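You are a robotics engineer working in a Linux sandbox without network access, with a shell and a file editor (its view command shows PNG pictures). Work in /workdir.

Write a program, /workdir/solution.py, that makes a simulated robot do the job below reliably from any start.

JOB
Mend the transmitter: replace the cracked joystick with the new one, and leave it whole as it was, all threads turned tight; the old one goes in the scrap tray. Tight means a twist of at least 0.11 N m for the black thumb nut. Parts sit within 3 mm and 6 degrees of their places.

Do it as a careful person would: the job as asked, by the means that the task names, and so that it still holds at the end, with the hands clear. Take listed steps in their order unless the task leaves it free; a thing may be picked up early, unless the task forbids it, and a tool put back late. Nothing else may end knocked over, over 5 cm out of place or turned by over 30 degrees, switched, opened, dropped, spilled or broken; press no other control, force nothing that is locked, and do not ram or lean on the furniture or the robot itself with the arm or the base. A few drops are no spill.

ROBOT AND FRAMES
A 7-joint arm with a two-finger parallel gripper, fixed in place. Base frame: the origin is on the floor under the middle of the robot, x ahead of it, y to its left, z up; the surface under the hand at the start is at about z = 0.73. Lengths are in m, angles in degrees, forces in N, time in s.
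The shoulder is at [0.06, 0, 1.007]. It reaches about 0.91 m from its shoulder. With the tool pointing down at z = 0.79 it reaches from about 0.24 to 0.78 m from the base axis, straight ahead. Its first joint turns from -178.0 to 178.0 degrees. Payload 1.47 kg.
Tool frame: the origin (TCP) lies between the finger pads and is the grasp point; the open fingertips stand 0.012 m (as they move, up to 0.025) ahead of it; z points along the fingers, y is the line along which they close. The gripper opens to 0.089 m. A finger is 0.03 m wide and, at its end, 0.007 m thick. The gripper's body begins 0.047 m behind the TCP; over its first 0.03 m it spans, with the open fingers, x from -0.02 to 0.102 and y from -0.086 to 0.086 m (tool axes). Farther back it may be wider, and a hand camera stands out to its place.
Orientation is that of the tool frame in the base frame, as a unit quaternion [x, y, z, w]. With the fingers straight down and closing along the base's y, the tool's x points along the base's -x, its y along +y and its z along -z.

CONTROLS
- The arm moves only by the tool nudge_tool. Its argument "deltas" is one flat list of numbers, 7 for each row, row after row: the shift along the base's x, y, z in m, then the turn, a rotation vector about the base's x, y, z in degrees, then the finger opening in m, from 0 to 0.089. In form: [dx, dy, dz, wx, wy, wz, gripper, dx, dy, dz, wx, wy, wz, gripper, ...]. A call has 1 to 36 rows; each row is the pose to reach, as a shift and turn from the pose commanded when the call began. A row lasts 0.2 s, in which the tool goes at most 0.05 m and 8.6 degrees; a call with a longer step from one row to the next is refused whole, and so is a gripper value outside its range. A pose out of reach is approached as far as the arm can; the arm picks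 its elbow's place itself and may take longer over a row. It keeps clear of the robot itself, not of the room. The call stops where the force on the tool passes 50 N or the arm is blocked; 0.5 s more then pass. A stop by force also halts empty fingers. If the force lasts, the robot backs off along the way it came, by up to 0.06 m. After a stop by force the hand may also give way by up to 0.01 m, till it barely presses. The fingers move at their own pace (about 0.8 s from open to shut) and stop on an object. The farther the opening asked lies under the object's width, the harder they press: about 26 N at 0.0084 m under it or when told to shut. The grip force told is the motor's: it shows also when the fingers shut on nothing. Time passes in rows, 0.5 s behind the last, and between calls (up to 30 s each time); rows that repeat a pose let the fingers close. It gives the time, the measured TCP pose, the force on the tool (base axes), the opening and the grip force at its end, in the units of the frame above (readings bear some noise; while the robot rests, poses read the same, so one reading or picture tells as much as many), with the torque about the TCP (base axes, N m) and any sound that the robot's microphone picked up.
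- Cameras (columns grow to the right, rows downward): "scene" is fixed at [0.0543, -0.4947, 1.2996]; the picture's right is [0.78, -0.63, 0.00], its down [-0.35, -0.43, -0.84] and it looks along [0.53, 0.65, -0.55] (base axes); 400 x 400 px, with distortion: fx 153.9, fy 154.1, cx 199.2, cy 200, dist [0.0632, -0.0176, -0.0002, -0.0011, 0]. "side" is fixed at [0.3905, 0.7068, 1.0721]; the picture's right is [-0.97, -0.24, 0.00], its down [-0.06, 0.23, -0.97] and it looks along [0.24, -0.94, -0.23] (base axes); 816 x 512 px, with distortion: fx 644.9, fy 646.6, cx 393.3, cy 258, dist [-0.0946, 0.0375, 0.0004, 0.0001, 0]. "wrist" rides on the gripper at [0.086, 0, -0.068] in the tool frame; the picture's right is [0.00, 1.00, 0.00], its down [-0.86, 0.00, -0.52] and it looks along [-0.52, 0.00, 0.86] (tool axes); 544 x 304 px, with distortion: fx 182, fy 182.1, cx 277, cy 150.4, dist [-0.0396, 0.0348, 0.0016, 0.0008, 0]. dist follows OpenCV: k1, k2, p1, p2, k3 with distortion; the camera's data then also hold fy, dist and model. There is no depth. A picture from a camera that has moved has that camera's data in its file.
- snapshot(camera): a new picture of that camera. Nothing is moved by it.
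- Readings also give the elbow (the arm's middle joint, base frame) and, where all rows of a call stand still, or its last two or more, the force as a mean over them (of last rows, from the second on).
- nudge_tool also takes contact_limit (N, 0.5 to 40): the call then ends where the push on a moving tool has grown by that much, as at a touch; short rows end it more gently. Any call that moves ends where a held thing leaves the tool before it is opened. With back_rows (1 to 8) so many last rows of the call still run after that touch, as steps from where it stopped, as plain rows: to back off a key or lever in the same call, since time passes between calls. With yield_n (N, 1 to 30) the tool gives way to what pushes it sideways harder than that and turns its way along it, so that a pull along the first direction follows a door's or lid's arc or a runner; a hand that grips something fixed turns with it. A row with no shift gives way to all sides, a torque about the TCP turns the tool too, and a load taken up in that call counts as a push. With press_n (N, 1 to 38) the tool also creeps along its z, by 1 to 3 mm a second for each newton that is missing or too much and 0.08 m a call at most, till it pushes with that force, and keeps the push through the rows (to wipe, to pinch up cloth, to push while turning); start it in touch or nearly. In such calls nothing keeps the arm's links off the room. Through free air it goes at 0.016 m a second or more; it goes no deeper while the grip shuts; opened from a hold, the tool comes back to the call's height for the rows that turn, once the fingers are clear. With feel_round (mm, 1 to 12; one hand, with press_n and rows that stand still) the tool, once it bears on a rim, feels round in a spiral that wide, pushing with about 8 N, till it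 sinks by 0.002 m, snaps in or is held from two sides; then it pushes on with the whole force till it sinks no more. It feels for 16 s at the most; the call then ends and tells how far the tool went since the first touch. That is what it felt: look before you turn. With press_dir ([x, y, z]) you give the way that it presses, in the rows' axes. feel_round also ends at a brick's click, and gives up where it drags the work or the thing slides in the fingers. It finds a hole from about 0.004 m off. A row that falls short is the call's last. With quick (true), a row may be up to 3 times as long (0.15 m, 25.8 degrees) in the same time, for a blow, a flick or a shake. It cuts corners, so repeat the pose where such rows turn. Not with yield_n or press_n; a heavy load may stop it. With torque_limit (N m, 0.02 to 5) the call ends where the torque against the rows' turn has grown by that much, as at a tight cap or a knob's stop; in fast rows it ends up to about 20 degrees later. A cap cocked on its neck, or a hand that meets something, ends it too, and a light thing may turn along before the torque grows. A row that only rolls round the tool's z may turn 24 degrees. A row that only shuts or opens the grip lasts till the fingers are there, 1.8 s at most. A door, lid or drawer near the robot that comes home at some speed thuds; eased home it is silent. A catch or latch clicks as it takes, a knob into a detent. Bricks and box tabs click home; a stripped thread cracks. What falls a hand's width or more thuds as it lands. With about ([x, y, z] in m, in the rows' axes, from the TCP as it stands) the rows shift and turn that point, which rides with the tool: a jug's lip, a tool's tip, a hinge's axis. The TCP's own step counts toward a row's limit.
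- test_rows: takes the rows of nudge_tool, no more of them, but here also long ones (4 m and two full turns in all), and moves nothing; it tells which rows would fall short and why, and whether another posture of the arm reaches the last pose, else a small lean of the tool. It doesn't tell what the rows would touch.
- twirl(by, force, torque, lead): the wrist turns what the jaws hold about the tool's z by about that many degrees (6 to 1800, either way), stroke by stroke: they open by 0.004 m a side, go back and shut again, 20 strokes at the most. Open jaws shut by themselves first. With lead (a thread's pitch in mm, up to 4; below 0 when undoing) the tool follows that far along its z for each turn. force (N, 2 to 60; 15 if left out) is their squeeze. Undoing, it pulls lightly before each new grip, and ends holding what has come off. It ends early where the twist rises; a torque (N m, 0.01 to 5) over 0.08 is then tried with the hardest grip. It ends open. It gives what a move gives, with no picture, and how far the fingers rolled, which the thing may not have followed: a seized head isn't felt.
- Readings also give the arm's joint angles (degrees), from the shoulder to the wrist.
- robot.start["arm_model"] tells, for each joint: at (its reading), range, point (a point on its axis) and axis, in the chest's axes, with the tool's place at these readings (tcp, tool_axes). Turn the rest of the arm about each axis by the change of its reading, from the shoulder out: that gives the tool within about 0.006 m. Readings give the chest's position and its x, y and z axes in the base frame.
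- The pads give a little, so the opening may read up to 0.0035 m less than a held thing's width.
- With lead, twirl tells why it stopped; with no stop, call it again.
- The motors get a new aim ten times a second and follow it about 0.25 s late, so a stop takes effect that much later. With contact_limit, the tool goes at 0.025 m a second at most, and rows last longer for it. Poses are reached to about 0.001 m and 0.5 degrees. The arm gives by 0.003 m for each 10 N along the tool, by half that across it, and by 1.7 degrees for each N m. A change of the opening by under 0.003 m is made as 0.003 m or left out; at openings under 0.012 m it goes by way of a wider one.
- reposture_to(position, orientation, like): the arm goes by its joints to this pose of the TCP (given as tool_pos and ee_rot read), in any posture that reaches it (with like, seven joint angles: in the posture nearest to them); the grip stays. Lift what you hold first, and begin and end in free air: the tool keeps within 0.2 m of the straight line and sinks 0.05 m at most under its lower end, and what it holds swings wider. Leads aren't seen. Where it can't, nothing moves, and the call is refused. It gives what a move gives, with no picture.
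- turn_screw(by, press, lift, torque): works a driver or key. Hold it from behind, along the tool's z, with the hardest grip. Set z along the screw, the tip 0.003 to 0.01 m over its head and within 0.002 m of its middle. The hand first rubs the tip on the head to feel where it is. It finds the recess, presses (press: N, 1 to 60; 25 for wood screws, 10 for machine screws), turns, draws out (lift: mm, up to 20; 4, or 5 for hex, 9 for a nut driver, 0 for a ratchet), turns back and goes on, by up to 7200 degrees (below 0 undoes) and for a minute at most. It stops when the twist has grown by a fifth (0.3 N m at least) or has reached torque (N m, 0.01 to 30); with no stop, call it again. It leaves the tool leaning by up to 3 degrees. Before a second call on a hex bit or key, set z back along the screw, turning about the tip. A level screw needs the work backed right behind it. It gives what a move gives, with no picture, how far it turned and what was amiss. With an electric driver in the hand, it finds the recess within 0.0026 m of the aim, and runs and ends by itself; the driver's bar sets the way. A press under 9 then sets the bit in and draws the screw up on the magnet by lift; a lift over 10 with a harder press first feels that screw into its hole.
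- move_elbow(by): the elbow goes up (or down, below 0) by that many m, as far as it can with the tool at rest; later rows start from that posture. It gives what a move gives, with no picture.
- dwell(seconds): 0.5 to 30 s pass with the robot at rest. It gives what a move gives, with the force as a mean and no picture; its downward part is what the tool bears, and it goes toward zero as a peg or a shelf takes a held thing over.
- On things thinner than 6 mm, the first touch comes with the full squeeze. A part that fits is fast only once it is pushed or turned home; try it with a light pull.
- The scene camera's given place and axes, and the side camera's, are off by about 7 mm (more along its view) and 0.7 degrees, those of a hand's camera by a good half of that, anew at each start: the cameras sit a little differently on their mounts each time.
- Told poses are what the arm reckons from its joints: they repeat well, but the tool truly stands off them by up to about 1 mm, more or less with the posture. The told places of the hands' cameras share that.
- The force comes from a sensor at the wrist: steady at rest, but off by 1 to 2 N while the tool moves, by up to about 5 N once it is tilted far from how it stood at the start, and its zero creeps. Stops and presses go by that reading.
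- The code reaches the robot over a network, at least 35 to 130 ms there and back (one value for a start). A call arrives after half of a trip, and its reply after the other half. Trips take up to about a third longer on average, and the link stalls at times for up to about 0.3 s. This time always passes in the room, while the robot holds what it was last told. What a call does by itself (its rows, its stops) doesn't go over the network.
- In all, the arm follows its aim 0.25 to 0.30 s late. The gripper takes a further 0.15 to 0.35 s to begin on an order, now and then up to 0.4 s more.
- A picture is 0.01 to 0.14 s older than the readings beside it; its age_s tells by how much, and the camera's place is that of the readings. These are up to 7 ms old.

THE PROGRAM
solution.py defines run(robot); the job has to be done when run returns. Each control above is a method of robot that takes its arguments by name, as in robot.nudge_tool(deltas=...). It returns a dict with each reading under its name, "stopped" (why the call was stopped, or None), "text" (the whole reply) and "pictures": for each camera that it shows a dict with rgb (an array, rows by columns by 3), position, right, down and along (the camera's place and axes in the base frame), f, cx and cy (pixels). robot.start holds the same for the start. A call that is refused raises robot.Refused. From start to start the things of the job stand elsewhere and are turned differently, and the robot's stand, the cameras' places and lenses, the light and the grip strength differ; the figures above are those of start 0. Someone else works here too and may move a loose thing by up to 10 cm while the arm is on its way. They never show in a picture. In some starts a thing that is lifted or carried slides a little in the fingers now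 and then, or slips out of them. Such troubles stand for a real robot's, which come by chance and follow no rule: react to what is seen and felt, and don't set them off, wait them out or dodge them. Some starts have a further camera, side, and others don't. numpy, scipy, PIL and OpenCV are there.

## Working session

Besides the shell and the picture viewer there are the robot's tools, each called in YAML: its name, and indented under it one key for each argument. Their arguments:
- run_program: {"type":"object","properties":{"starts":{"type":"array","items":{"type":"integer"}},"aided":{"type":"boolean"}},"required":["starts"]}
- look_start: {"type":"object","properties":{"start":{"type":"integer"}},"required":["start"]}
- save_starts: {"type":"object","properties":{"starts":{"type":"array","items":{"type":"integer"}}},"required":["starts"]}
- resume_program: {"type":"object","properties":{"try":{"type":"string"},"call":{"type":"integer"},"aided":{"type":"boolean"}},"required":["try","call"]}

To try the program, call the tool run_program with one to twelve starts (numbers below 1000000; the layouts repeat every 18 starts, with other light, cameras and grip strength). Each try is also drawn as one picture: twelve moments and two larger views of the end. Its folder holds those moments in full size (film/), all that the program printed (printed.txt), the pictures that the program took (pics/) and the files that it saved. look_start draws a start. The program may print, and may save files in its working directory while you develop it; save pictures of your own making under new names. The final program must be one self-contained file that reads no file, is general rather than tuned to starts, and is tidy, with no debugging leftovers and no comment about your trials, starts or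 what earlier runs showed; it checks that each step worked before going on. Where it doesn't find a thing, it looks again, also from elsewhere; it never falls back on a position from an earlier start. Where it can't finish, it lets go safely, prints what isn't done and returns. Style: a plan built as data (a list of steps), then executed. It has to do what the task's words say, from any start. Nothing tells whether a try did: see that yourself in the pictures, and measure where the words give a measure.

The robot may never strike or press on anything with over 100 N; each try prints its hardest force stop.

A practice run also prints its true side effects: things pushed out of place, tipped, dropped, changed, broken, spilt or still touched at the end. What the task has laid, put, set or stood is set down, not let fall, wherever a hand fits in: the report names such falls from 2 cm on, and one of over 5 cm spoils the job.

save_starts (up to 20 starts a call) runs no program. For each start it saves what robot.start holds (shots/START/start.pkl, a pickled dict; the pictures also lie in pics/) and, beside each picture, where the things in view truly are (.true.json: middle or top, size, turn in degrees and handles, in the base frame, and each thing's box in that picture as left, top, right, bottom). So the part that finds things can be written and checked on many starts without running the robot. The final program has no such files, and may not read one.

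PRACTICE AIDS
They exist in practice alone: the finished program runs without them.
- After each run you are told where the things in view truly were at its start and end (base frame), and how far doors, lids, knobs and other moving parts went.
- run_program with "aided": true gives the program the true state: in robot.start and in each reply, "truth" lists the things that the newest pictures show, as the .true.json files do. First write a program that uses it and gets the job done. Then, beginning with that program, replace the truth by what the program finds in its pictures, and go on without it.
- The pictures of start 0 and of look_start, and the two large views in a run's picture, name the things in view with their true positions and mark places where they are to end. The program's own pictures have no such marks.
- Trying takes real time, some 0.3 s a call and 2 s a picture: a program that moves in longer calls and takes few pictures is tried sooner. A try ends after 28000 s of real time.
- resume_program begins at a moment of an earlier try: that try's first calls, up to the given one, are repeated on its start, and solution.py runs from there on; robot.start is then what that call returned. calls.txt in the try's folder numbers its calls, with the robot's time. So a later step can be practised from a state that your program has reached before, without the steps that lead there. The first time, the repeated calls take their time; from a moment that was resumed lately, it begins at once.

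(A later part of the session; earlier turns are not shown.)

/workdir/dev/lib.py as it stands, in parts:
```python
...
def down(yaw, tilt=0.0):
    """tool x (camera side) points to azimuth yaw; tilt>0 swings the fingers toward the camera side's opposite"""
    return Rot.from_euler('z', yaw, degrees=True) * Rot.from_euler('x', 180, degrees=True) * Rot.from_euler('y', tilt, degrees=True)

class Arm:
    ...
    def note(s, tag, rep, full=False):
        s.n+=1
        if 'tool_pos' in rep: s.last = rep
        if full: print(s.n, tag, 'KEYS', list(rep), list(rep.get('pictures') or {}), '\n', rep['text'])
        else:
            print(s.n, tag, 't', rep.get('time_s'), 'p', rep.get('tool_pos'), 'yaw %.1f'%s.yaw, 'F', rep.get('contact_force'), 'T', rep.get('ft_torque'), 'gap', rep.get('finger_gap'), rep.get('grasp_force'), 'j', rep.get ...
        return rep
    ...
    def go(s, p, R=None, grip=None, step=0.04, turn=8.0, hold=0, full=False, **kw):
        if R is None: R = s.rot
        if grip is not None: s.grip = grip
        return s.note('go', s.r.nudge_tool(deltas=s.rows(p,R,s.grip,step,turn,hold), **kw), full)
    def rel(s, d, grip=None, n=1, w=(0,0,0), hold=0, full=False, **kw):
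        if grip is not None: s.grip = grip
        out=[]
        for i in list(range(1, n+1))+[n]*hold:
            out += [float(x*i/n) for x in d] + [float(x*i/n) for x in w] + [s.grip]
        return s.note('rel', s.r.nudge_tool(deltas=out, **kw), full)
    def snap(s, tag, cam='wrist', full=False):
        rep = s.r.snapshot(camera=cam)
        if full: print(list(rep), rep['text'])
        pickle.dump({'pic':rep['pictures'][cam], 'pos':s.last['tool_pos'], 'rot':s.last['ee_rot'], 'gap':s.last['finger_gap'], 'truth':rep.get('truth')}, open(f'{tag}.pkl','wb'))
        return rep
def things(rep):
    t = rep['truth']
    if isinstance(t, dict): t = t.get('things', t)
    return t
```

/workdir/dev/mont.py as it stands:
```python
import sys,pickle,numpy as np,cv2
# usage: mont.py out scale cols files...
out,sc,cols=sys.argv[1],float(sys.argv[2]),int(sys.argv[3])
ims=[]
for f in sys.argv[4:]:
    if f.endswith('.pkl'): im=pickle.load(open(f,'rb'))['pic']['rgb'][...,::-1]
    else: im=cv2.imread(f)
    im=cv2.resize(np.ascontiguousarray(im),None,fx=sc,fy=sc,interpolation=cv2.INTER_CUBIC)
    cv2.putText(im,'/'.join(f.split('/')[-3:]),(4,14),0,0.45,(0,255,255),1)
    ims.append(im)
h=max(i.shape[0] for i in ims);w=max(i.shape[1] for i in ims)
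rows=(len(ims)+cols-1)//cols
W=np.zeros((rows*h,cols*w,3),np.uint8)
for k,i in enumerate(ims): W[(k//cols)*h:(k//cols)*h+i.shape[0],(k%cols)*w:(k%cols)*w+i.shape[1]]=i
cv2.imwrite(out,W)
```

View /workdir/a.png

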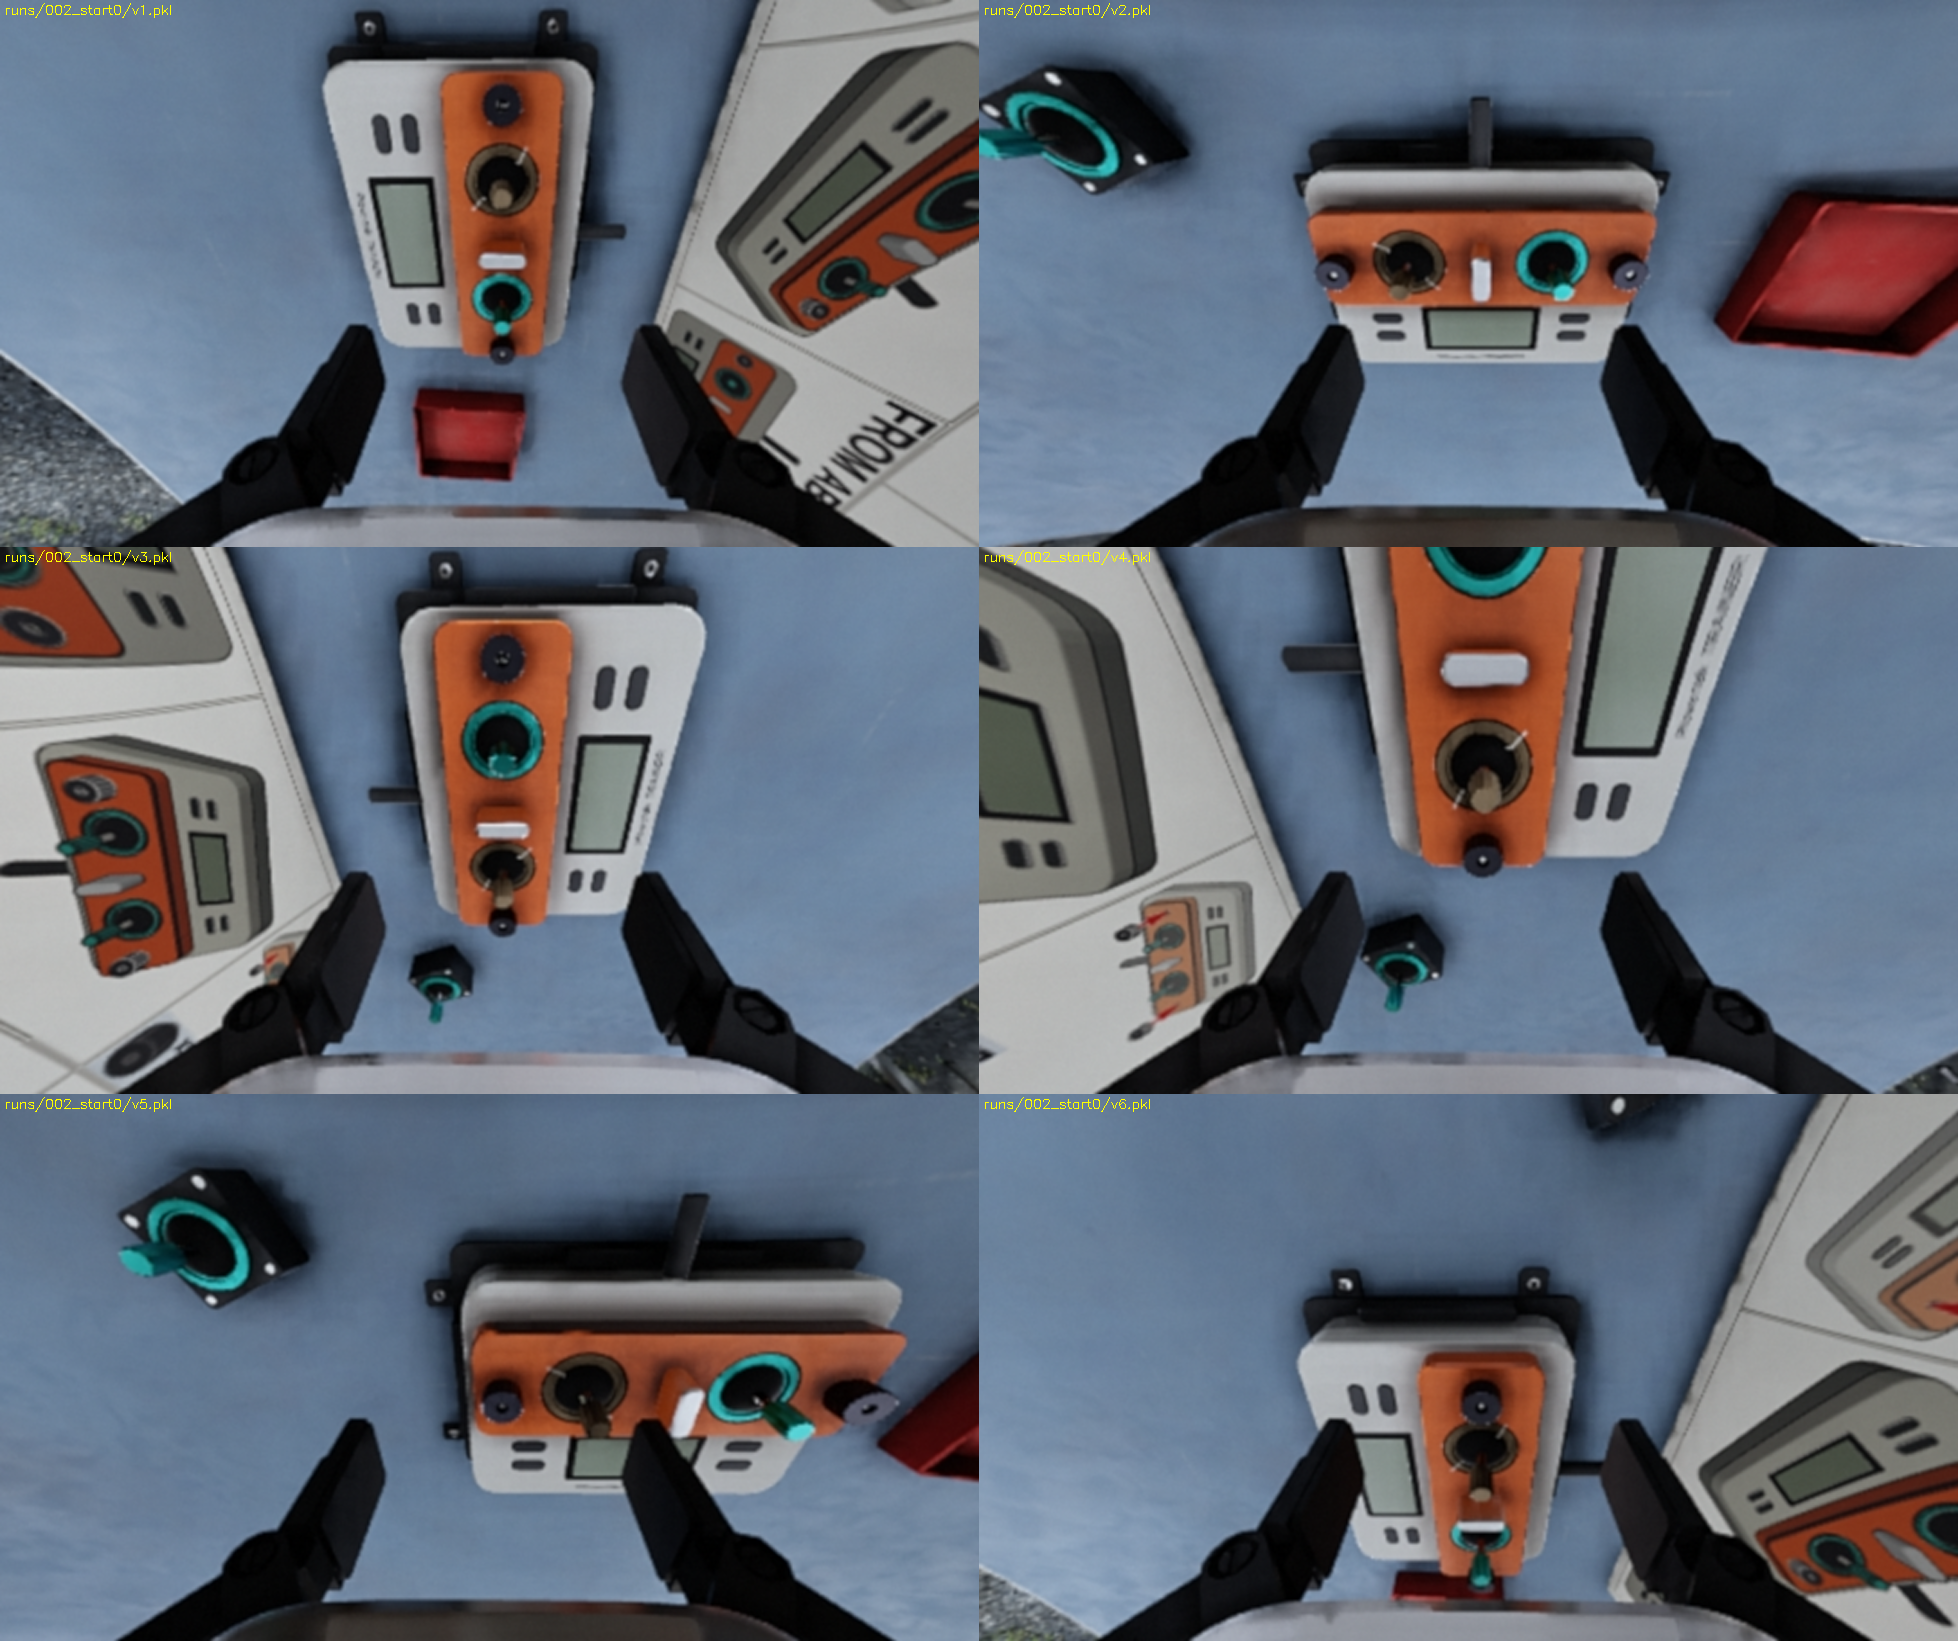

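View /workdir/b.png

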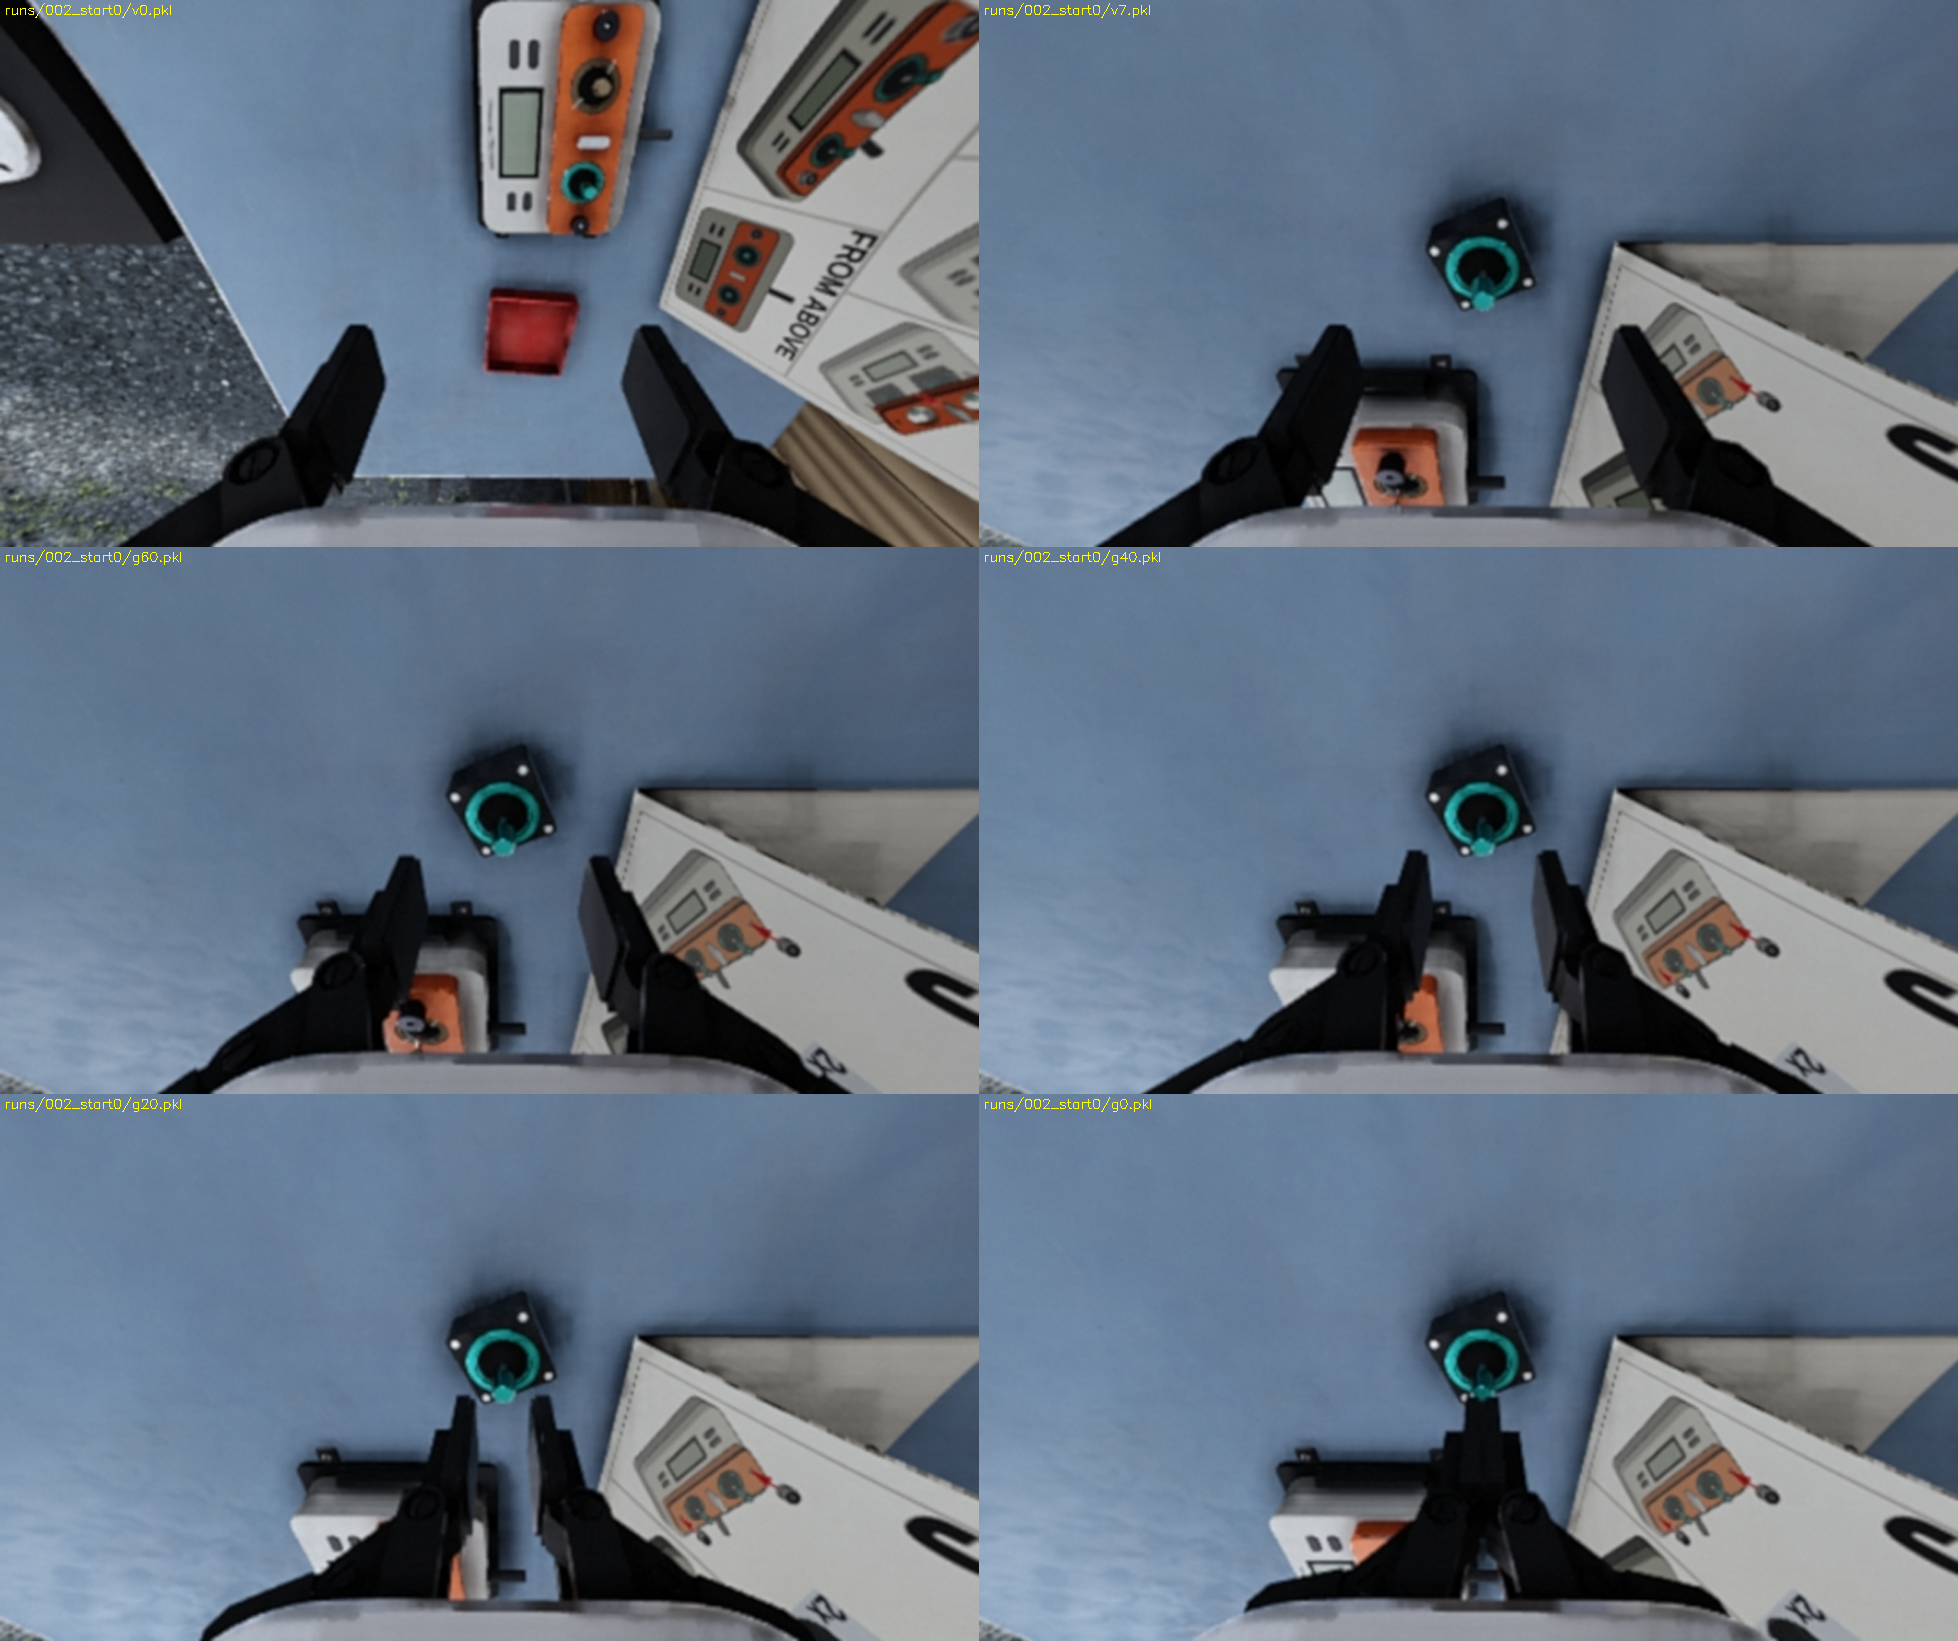

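```bash
cd /workdir; cat > dev/e2.py <<'E'
def show(rep, names=('nut',)):
    for t in things(rep):
        if any(n in t['name'] for n in names): print('    ', t['name'], t.get('centre'), t['yaw'], t.get('tilt'), t.get('foot_top_z'))
def run(robot):
    a = Arm(robot)
    a.note('repost', robot.reposture_to(position=[0.45,0.0,0.9], orientation=list(map(float,down(0).as_quat()))))
    for g in (0.018,0.046,0.08):
        a.go([0.45,0.0,0.765], down(0), g)
        a.rel([0,0,-0.03], n=30, contact_limit=2, full=(g==0.018))
        a.rel([0,0,0], hold=2)
        a.rel([0,0,0.02])
    a.go([0.45,0.0,0.86], down(0), 0.03)
    a.go([0.622,0.065,0.86], down(0), 0.03)
    a.go([0.622,0.065,0.83], down(0), 0.03, step=0.01)
    a.go([0.622,0.065,0.8095], down(0), 0.03, step=0.005, contact_limit=5)
    show(a.snap('n0'))
    a.rel([0,0,0],0.0,hold=2, full=True)
    show(a.snap('n1'))
    for k in range(4):
        t=time.time()
        a.note('twirl', robot.twirl(by=-360, force=30, lead=-1.0), True)
        print('rt', time.time()-t)
        show(a.snap('t%d'%k)); a.snap('s%d'%k,'side')
E
cat dev/lib.py dev/e2.py > solution.py
```

```text
(no output)
```

run_program:
  starts: [0]
  aided: true

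```text
start 0: the program ran to its end; ended at 159 s after 32 calls; force stops 0; side effects: none; picture: runs/003_start0/film.png
truly, at the start (base frame, m): new joystick middle [0.68, 0.195, 0.758], turned 114.0 degrees; joystick middle [0.622, -0.048, 0.782], turned -90.0 degrees; orange face plate middle [0.622, -0.01, 0.785], turned -90.0 degrees; black thumb nut middle [0.622, 0.065, 0.789], turned -90.0 degrees; black thumb nut middle [0.622, -0.085, 0.789], turned -90.0 degrees; cracked joystick middle [0.622, 0.028, 0.782], turned -90.0 degrees; scrap tray inside top [0.585, -0.265, 0.733], turned -95.0 degrees; scrap tray middle [0.585, -0.265, 0.742], turned -95.0 degrees; grey transmitter middle [0.616, -0.01, 0.765], turned -90.0 degrees
truly, at the end (base frame, m): new joystick middle [0.68, 0.195, 0.758], turned 114.0 degrees; joystick middle [0.622, -0.048, 0.782], turned -90.0 degrees; orange face plate middle [0.622, -0.01, 0.785], turned -90.0 degrees; black thumb nut middle [0.621, 0.065, 0.793], turned -91.0 degrees; black thumb nut middle [0.622, -0.085, 0.789], turned -90.0 degrees; cracked joystick middle [0.621, 0.028, 0.782], turned -90.0 degrees; scrap tray inside top [0.585, -0.265, 0.733], turned -95.0 degrees; grey transmitter middle [0.616, -0.01, 0.765], turned -90.0 degrees; transmitter leaflet middle [0.851, -0.013, 0.863], turned -90.0 degrees; scrap tray middle [0.585, -0.265, 0.742], turned -95.0 degrees
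ee_rot', 'contact_force', 'mean force', 'ft_torque', 'finger_gap', 'grasp_force', 'joint angles', 'elbow', 'chest position', 'chest axes', 'fingers rolled', 'strokes', 'truth', 'pictures'] [] 
 time_s: 91.0
tool_pos: [0.6211, 0.065, 0.8113]
ee_rot: [0.001, 1.0, 0.0, 0.004]
contact_force: [0.1, -0.3, -0.3]
mean force: [0.06, -0.29, -0.35]
ft_torque: [0.02, 0.0, 0.01]
finger_gap: 0.0279
grasp_force: 0.2
joint angles: [-18.5, 31.9, 28.4, 104.8, -20.0, 47.7, -160.1]
elbow: [0.252, -0.038, 1.231]
chest position: [0.0001, 0.0001, 1.007]
chest axes: [[1.0, 0.0, 0.0], [0.0, 1.0, 0.0], [0.0, 0.0, 1.0]]
fingers rolled: -360.0
strokes: 3
rt 15.318724870681763
     black thumb nut [0.622, 0.065, 0.791] -90.0 0 [0.785, 0.798]
     black thumb nut [0.622, -0.085, 0.789] -90.0 0 [0.783, 0.796]
21 twirl KEYS ['stopped', 'text', 'time_s', 'tool_pos', 'ee_rot', 'contact_force', 'mean force', 'ft_torque', 'finger_gap', 'grasp_force', 'joint angles', 'elbow', 'chest position', 'chest axes', 'fingers rolled', 'strokes', 'truth', 'pictures'] [] 
 time_s: 124.8
tool_pos: [0.621, 0.0653, 0.8125]
ee_rot: [-0.001, 1.0, 0.002, 0.005]
contact_force: [-0.3, 0.1, 0.0]
mean force: [-0.33, 0.05, -0.03]
ft_torque: [-0.04, -0.07, 0.02]
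finger_gap: 0.0279
grasp_force: 0.0
joint angles: [-23.4, 33.4, 34.1, 104.6, -24.0, 48.7, -157.8]
elbow: [0.253, -0.0509, 1.2281]
chest position: [0.0001, 0.0001, 1.007]
chest axes: [[1.0, 0.0, 0.0], [0.0, 1.0, 0.0], [0.0, 0.0, 1.0]]
fingers rolled: -360.0
strokes: 3
rt 13.93381667137146
     black thumb nut [0.621, 0.065, 0.792] -90.0 0 [0.785, 0.798]
     black thumb nut [0.622, -0.085, 0.789] -90.0 0 [0.783, 0.796]
22 twirl KEYS ['stopped', 'text', 'time_s', 'tool_pos', 'ee_rot', 'contact_force', 'mean force', 'ft_torque', 'finger_gap', 'grasp_force', 'joint angles', 'elbow', 'chest position', 'chest axes', 'fingers rolled', 'strokes', 'truth', 'pictures'] [] 
 time_s: 158.5
tool_pos: [0.6206, 0.0652, 0.8134]
ee_rot: [-0.001, 1.0, 0.003, 0.004]
contact_force: [-0.1, -0.1, -0.7]
mean force: [-0.25, -0.16, -0.66]
ft_torque: [0.0, -0.05, 0.0]
finger_gap: 0.0279
grasp_force: 0.0
joint angles: [-23.7, 33.4, 34.4, 104.5, -23.8, 49.1, -158.0]
elbow: [0.253, -0.0519, 1.2279]
chest position: [0.0001, 0.0001, 1.007]
chest axes: [[1.0, 0.0, 0.0], [0.0, 1.0, 0.0], [0.0, 0.0, 1.0]]
fingers rolled: -360.0
strokes: 3
rt 10.909020185470581
     black thumb nut [0.621, 0.065, 0.793] -91.0 0 [0.786, 0.799]
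     black thumb nut [0.622, -0.085, 0.789] -90.0 0 [0.783, 0.796]
```

```bash
cd /workdir; R=runs/003_start0; grep -v -e '^chest' -e '^elbow' $R/printed.txt | cut -c1-260 | head -130; python3 dev/mont.py a.png 1.8 2 $R/n0.pkl $R/n1.pkl $R/t0.pkl $R/t3.pkl; python3 - <<'E'
import pickle,cv2
im=pickle.load(open('/workdir/runs/003_start0/s3.pkl','rb'))['pic']['rgb'][...,::-1]
cv2.imwrite('/workdir/b.png',cv2.resize(im[130:450,180:500],None,fx=3.5,fy=3.5,interpolation=cv2.INTER_CUBIC))
E
```

```text
1 repost t 3.6 p [0.4502, -0.0, 0.8996] yaw -0.1 F [0.0, -0.3, -0.3] T [0.03, -0.01, -0.01] gap 0.0887 0.0 j [20.7, -10.7, -20.1, 139.6, -5.2, 50.6, 4.4]  
2 go t 5.0 p [0.4495, -0.0004, 0.7658] yaw 0.2 F [-0.2, -0.8, -0.3] T [0.11, -0.03, -0.01] gap 0.0177 0.1 j [20.0, 9.5, -19.2, 145.4, 8.0, 26.1, -6.5]  
3 rel KEYS ['stopped', 'text', 'time_s', 'tool_pos', 'ee_rot', 'contact_force', 'ft_torque', 'finger_gap', 'grasp_force', 'joint angles', 'elbow', "joints allow a turn about the tool's z of", 'chest position', 'chest axes', 'stopped in row 12', 'truth', 'pictu
 time_s: 8.1
tool_pos: [0.4497, -0.0002, 0.7553]
ee_rot: [1.0, 0.003, -0.001, -0.004]
contact_force: [-0.1, -0.3, 0.4]
ft_torque: [0.04, -0.03, 0.0]
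finger_gap: 0.0177
grasp_force: 0.0
joint angles: [19.5, 11.4, -18.3, 145.5, 9.7, 24.1, -7.7]
joints allow a turn about the tool's z of: [220.0, -180.0]
stopped in row 12: the force on the tool changed by as much as was asked; the commanded pose now lies on the row's line, as far along as the tool got
4 rel t 9.3 p [0.4497, -0.0003, 0.7553] yaw 0.3 F [-0.2, -0.3, 0.3] T [0.05, -0.05, 0.0] gap 0.0177 0.0 j [19.5, 11.4, -18.3, 145.5, 9.7, 24.1, -7.7]  
5 rel t 10.1 p [0.4488, -0.0001, 0.7751] yaw 0.3 F [-0.1, -0.1, -0.4] T [0.01, -0.01, 0.0] gap 0.0177 0.0 j [20.3, 7.5, -19.7, 145.7, 6.3, 27.5, -5.2]  
6 go t 11.5 p [0.4511, 0.0003, 0.7656] yaw -0.2 F [0.1, 0.0, 0.0] T [-0.02, 0.01, 0.0] gap 0.0456 0.0 j [20.2, 9.5, -19.2, 145.7, 7.5, 25.3, -5.3]  
7 rel t 14.8 p [0.4513, 0.0, 0.7536] yaw -0.2 F [-0.2, -0.1, 0.4] T [0.0, -0.05, 0.0] gap 0.0456 0.0 j [19.6, 11.8, -18.2, 145.5, 9.5, 23.2, -6.7] STOP stopped in row 14: the force on the tool changed by as much as was asked; the commanded pose now lies on the
8 rel t 16.0 p [0.4512, 0.0, 0.7536] yaw -0.2 F [-0.1, -0.1, 0.2] T [0.0, -0.04, 0.01] gap 0.0456 0.1 j [19.6, 11.8, -18.2, 145.5, 9.5, 23.2, -6.8]  
9 rel t 16.8 p [0.4502, 0.0003, 0.7736] yaw -0.2 F [-0.1, -0.4, -0.3] T [0.06, -0.02, 0.0] gap 0.0456 0.1 j [20.4, 7.9, -19.7, 145.8, 6.1, 26.6, -4.2]  
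10 go t 18.2 p [0.4505, -0.0, 0.7652] yaw -0.2 F [0.2, -0.1, 0.2] T [0.0, 0.02, 0.0] gap 0.0796 0.1 j [20.3, 9.6, -19.3, 145.5, 6.7, 25.6, -4.5]  
11 rel t 23.1 p [0.4509, -0.0002, 0.746] yaw -0.2 F [-0.3, -0.2, 0.6] T [0.04, -0.04, 0.0] gap 0.0796 0.5 j [19.1, 13.3, -17.5, 145.3, 9.9, 22.3, -6.9] STOP stopped in row 22: the force on the tool changed by as much as was asked; the commanded pose now lies o
12 rel t 24.4 p [0.4509, -0.0002, 0.746] yaw -0.2 F [-0.2, -0.1, 0.6] T [0.04, -0.04, -0.01] gap 0.0796 0.3 j [19.1, 13.3, -17.5, 145.3, 9.8, 22.3, -6.8]  
13 rel t 25.2 p [0.451, 0.0001, 0.7655] yaw -0.1 F [0.0, 0.1, 0.2] T [-0.01, 0.0, -0.01] gap 0.0796 0.1 j [19.9, 9.6, -19.0, 145.2, 7.2, 26.1, -5.2]  
14 go t 26.4 p [0.4498, -0.0005, 0.8605] yaw 0.0 F [-0.3, 0.0, -0.1] T [-0.01, -0.05, -0.01] gap 0.0296 0.1 j [20.3, -6.4, -20.3, 142.9, -3.6, 42.8, 2.8]  
15 go t 28.0 p [0.6221, 0.0654, 0.8594] yaw 0.3 F [0.4, -0.2, 0.0] T [0.03, 0.03, 0.0] gap 0.0296 0.0 j [20.0, 25.7, -15.3, 101.9, 8.3, 53.9, 0.8]  
16 go t 29.2 p [0.6217, 0.0648, 0.8305] yaw -0.2 F [-0.1, -0.4, -0.1] T [0.05, -0.04, 0.0] gap 0.0296 0.1 j [19.3, 27.9, -14.6, 103.8, 9.5, 49.5, 0.3]  
17 go t 30.8 p [0.6221, 0.0653, 0.8096] yaw -0.1 F [-0.1, -0.3, 0.2] T [0.03, -0.03, 0.0] gap 0.0296 0.1 j [19.5, 30.1, -14.4, 104.4, 9.4, 46.8, 0.6]  
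     black thumb nut [0.622, 0.065, 0.789] -90.0 0 [0.783, 0.796]
     black thumb nut [0.622, -0.085, 0.789] -90.0 0 [0.783, 0.796]
18 rel KEYS ['stopped', 'text', 'time_s', 'tool_pos', 'ee_rot', 'contact_force', 'mean force', 'ft_torque', 'finger_gap', 'grasp_force', 'joint angles', 'elbow', "joints allow a turn about the tool's z of", 'chest position', 'chest axes', 'truth', 'pictures'] 
 time_s: 32.7
tool_pos: [0.6222, 0.0654, 0.8098]
ee_rot: [1.0, -0.001, 0.001, 0.003]
contact_force: [0.1, -0.1, 0.4]
mean force: [0.02, -0.12, 0.31]
ft_torque: [0.04, -0.02, -0.01]
finger_gap: 0.0181
grasp_force: 25.9
joint angles: [19.5, 30.0, -14.4, 104.4, 9.4, 46.7, 0.6]
joints allow a turn about the tool's z of: [200.0, -210.0]
     black thumb nut [0.622, 0.065, 0.789] -90.0 0 [0.783, 0.796]
     black thumb nut [0.622, -0.085, 0.789] -90.0 0 [0.783, 0.796]
19 twirl KEYS ['stopped', 'text', 'time_s', 'tool_pos', 'ee_rot', 'contact_force', 'mean force', 'ft_torque', 'finger_gap', 'grasp_force', 'joint angles', 'elbow', 'chest position', 'chest axes', 'fingers rolled', 'strokes', 'truth', 'pictures'] [] 
 time_s: 57.4
tool_pos: [0.6218, 0.0649, 0.8104]
ee_rot: [0.001, 1.0, -0.001, 0.004]
contact_force: [-0.2, -0.2, -0.1]
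mean force: [-0.33, -0.03, -0.05]
ft_torque: [0.02, -0.04, 0.0]
finger_gap: 0.0279
grasp_force: 0.1
joint angles: [-14.6, 31.2, 23.9, 104.7, -16.9, 47.1, -162.2]
fingers rolled: -360.0
strokes: 3
rt 11.685528993606567
     black thumb nut [0.622, 0.065, 0.79] -90.0 0 [0.784, 0.797]
     black thumb nut [0.622, -0.085, 0.789] -90.0 0 [0.783, 0.796]
20 twirl KEYS ['stopped', 'text', 'time_s', 'tool_pos', 'ee_rot', 'contact_force', 'mean force', 'ft_torque', 'finger_gap', 'grasp_force', 'joint angles', 'elbow', 'chest position', 'chest axes', 'fingers rolled', 'strokes', 'truth', 'pictures'] [] 
 time_s: 91.0
tool_pos: [0.6211, 0.065, 0.8113]
ee_rot: [0.001, 1.0, 0.0, 0.004]
contact_force: [0.1, -0.3, -0.3]
mean force: [0.06, -0.29, -0.35]
ft_torque: [0.02, 0.0, 0.01]
finger_gap: 0.0279
grasp_force: 0.2
joint angles: [-18.5, 31.9, 28.4, 104.8, -20.0, 47.7, -160.1]
fingers rolled: -360.0
strokes: 3
rt 15.318724870681763
     black thumb nut [0.622, 0.065, 0.791] -90.0 0 [0.785, 0.798]
     black thumb nut [0.622, -0.085, 0.789] -90.0 0 [0.783, 0.796]
21 twirl KEYS ['stopped', 'text', 'time_s', 'tool_pos', 'ee_rot', 'contact_force', 'mean force', 'ft_torque', 'finger_gap', 'grasp_force', 'joint angles', 'elbow', 'chest position', 'chest axes', 'fingers rolled', 'strokes', 'truth', 'pictures'] [] 
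 time_s: 124.8
tool_pos: [0.621, 0.0653, 0.8125]
ee_rot: [-0.001, 1.0, 0.002, 0.005]
contact_force: [-0.3, 0.1, 0.0]
mean force: [-0.33, 0.05, -0.03]
ft_torque: [-0.04, -0.07, 0.02]
finger_gap: 0.0279
grasp_force: 0.0
joint angles: [-23.4, 33.4, 34.1, 104.6, -24.0, 48.7, -157.8]
fingers rolled: -360.0
strokes: 3
rt 13.93381667137146
     black thumb nut [0.621, 0.065, 0.792] -90.0 0 [0.785, 0.798]
     black thumb nut [0.622, -0.085, 0.789] -90.0 0 [0.783, 0.796]
22 twirl KEYS ['stopped', 'text', 'time_s', 'tool_pos', 'ee_rot', 'contact_force', 'mean force', 'ft_torque', 'finger_gap', 'grasp_force', 'joint angles', 'elbow', 'chest position', 'chest axes', 'fingers rolled', 'strokes', 'truth', 'pictures'] [] 
 time_s: 158.5
tool_pos: [0.6206, 0.0652, 0.8134]
ee_rot: [-0.001, 1.0, 0.003, 0.004]
contact_force: [-0.1, -0.1, -0.7]
mean force: [-0.25, -0.16, -0.66]
ft_torque: [0.0, -0.05, 0.0]
finger_gap: 0.0279
grasp_force: 0.0
joint angles: [-23.7, 33.4, 34.4, 104.5, -23.8, 49.1, -158.0]
fingers rolled: -360.0
strokes: 3
rt 10.909020185470581
     black thumb nut [0.621, 0.065, 0.793] -91.0 0 [0.786, 0.799]
     black thumb nut [0.622, -0.085, 0.789] -90.0 0 [0.783, 0.796]
```

View /workdir/a.png

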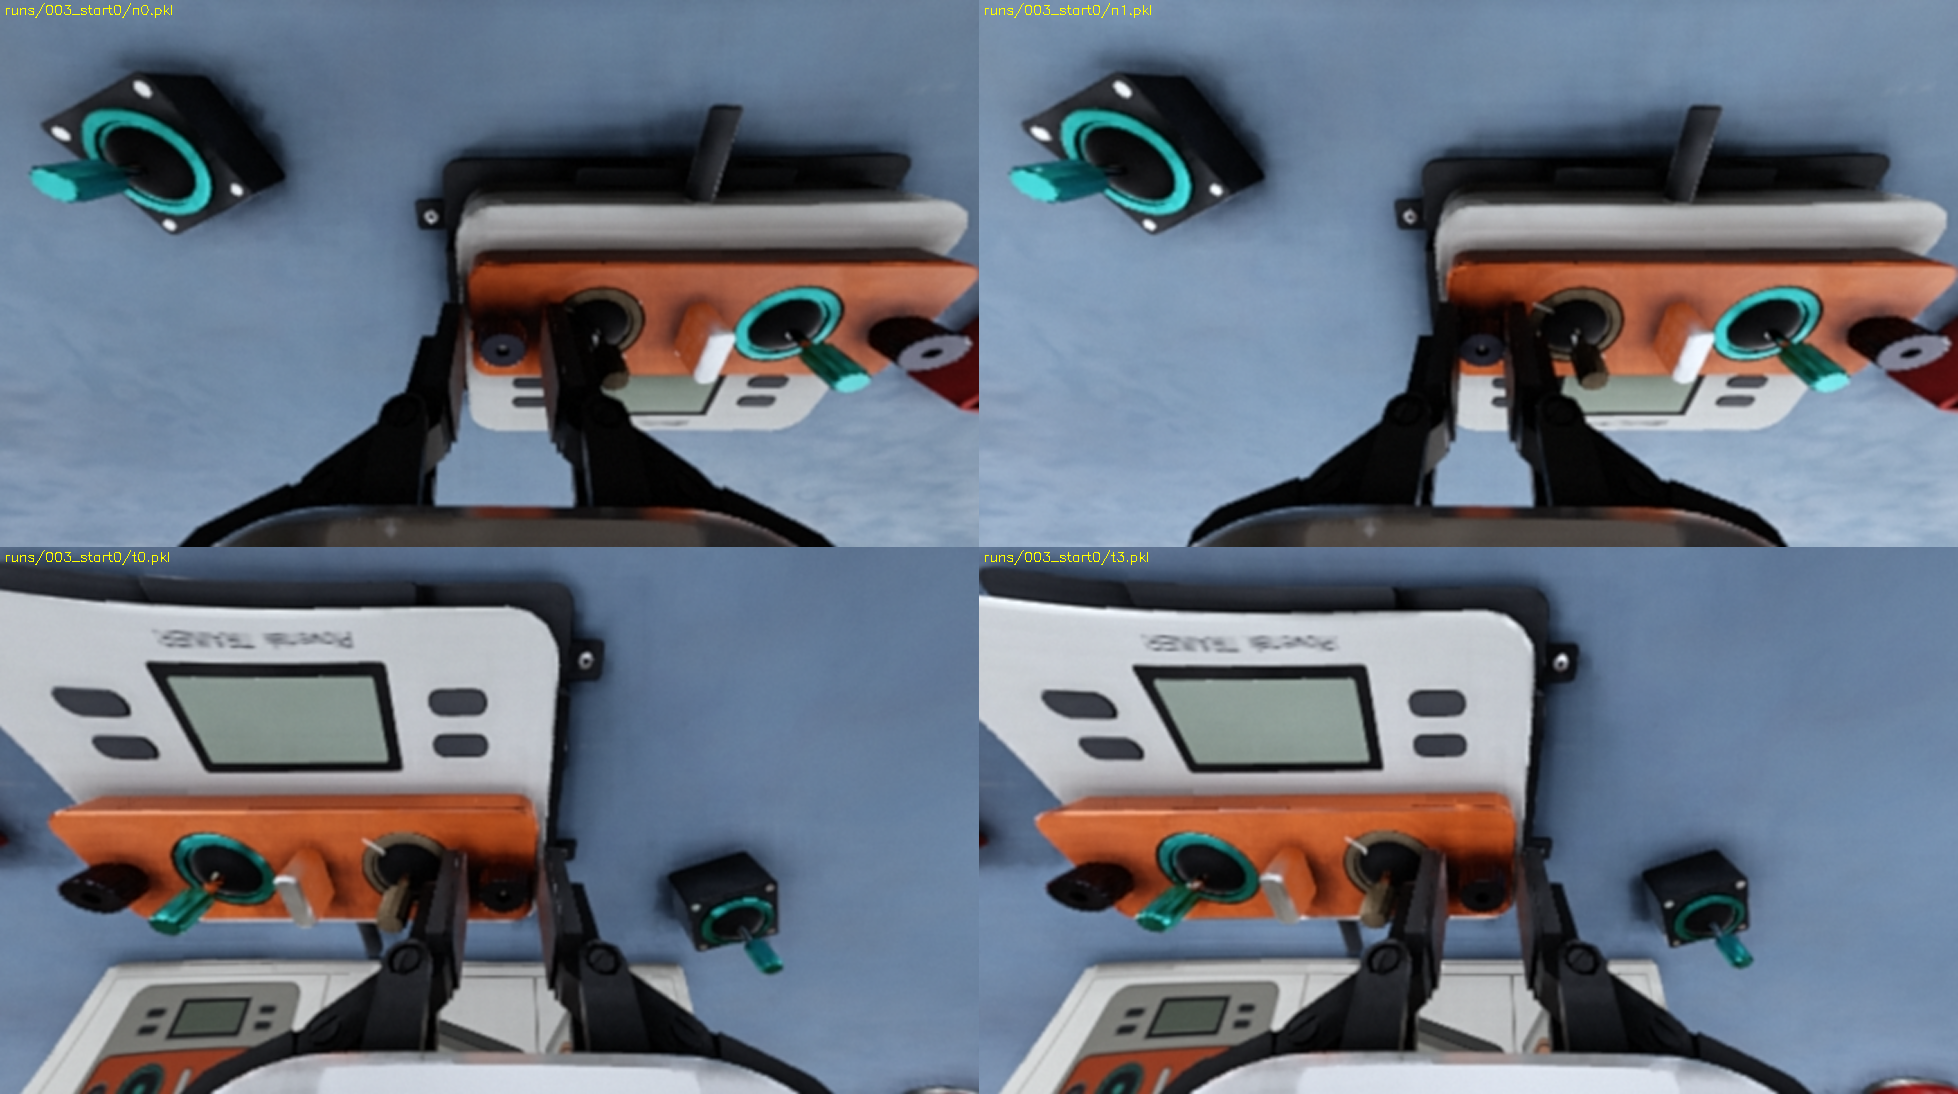

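View /workdir/b.png

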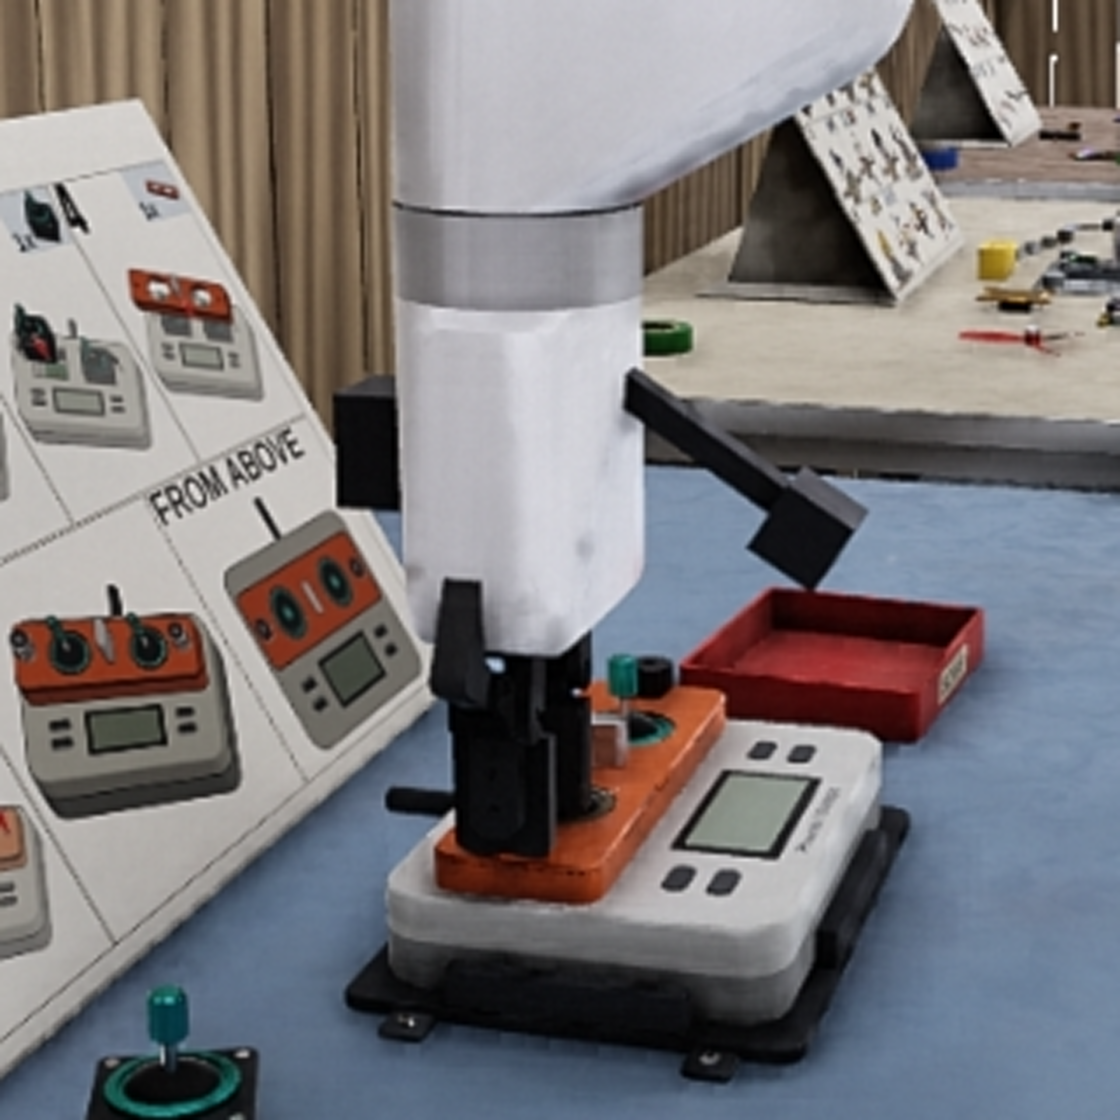

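```bash
cd /workdir; cat > dev/e3.py <<'E'
def show(rep, names=('nut',)):
    for t in things(rep):
        if any(n in t['name'] for n in names): print('    ', t['name'], t.get('centre'), t['yaw'], t.get('tilt'), t.get('foot_top_z'))
def run(robot):
    a = Arm(robot)
    for k in range(3):
        t=time.time()
        rep=a.note('twirl', robot.twirl(by=-1440, force=30, lead=-0.8), True)
        print('rt', time.time()-t)
        show(a.snap('t%d'%k)); a.snap('s%d'%k,'side')
        if rep['finger_gap']<0.02: break
    a.grip=0.0
    a.rel([0,0,0.03],n=6)
    show(a.snap('u')); a.snap('su','side')
E
cat dev/lib.py dev/e3.py > solution.py; cat runs/003_start0/calls.txt | tail -5
```

```text
28 124.8 s snapshot
29 124.9 s snapshot
30 158.5 s twirl
31 158.6 s snapshot
32 158.6 s snapshot
```

resume_program:
  try: "003_start0"
  call: 30
  aided: true

```text
start 0: the program ran to its end; ended at 220 s after 6 calls; force stops 0; side effects: trainer nut0 is still touched; picture: runs/004_start0/film.png
truly, at the start (base frame, m): new joystick middle [0.68, 0.195, 0.758], turned 114.0 degrees; joystick middle [0.622, -0.048, 0.782], turned -90.0 degrees; orange face plate middle [0.622, -0.01, 0.785], turned -90.0 degrees; black thumb nut middle [0.622, 0.065, 0.789], turned -90.0 degrees; black thumb nut middle [0.622, -0.085, 0.789], turned -90.0 degrees; cracked joystick middle [0.622, 0.028, 0.782], turned -90.0 degrees; scrap tray inside top [0.585, -0.265, 0.733], turned -95.0 degrees; scrap tray middle [0.585, -0.265, 0.742], turned -95.0 degrees; grey transmitter middle [0.616, -0.01, 0.765], turned -90.0 degrees
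truly, at the end (base frame, m): new joystick middle [0.68, 0.195, 0.758], turned 114.0 degrees; joystick middle [0.622, -0.048, 0.782], turned -90.0 degrees; orange face plate middle [0.622, -0.01, 0.785], turned -90.0 degrees; black thumb nut middle [0.621, 0.065, 0.829], turned -81.0 degrees; black thumb nut middle [0.622, -0.085, 0.789], turned -90.0 degrees; cracked joystick middle [0.621, 0.028, 0.782], turned -90.0 degrees; scrap tray inside top [0.585, -0.265, 0.733], turned -95.0 degrees; grey transmitter middle [0.616, -0.01, 0.765], turned -90.0 degrees; transmitter leaflet middle [0.851, -0.013, 0.863], turned -90.0 degrees; scrap tray middle [0.585, -0.265, 0.742], turned -95.0 degrees
1 twirl KEYS ['stopped', 'text', 'time_s', 'tool_pos', 'ee_rot', 'contact_force', 'ft_torque', 'finger_gap', 'grasp_force', 'joint angles', 'elbow', 'chest position', 'chest axes', 'fingers rolled', 'strokes', 'truth', 'pictures'] [] 
 time_s: 217.6
tool_pos: [0.6208, 0.0651, 0.8208]
ee_rot: [-0.09, 0.996, 0.003, -0.002]
contact_force: [-0.2, -0.4, -0.3]
ft_torque: [0.05, -0.06, 0.0]
finger_gap: 0.0181
grasp_force: 26.4
joint angles: [-25.2, 33.7, 36.6, 103.4, -24.5, 51.4, -167.8]
elbow: [0.252, -0.056, 1.227]
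chest position: [0.0001, 0.0001, 1.007]
chest axes: [[1.0, 0.0, 0.0], [0.0, 1.0, 0.0], [0.0, 0.0, 1.0]]
fingers rolled: -730.0
strokes: 5
stopped: it has come off its thread and is still held
rt 17.746402740478516
     black thumb nut [0.621, 0.065, 0.799] -81.0 0 [0.793, 0.806]
     black thumb nut [0.622, -0.085, 0.789] -90.0 0 [0.783, 0.796]
2 rel t 219.5 p [0.6205, 0.0654, 0.8507] yaw -169.7 F [-0.2, -0.5, -0.6] T [0.06, -0.05, 0.0] gap 0.0181 25.4 j [-26.3, 30.9, 38.2, 102.3, -22.3, 54.9, -169.1]  
     black thumb nut [0.621, 0.065, 0.829] -81.0 0 [0.823, 0.836]
     black thumb nut [0.622, -0.085, 0.789] -90.0 0 [0.783, 0.796]
```

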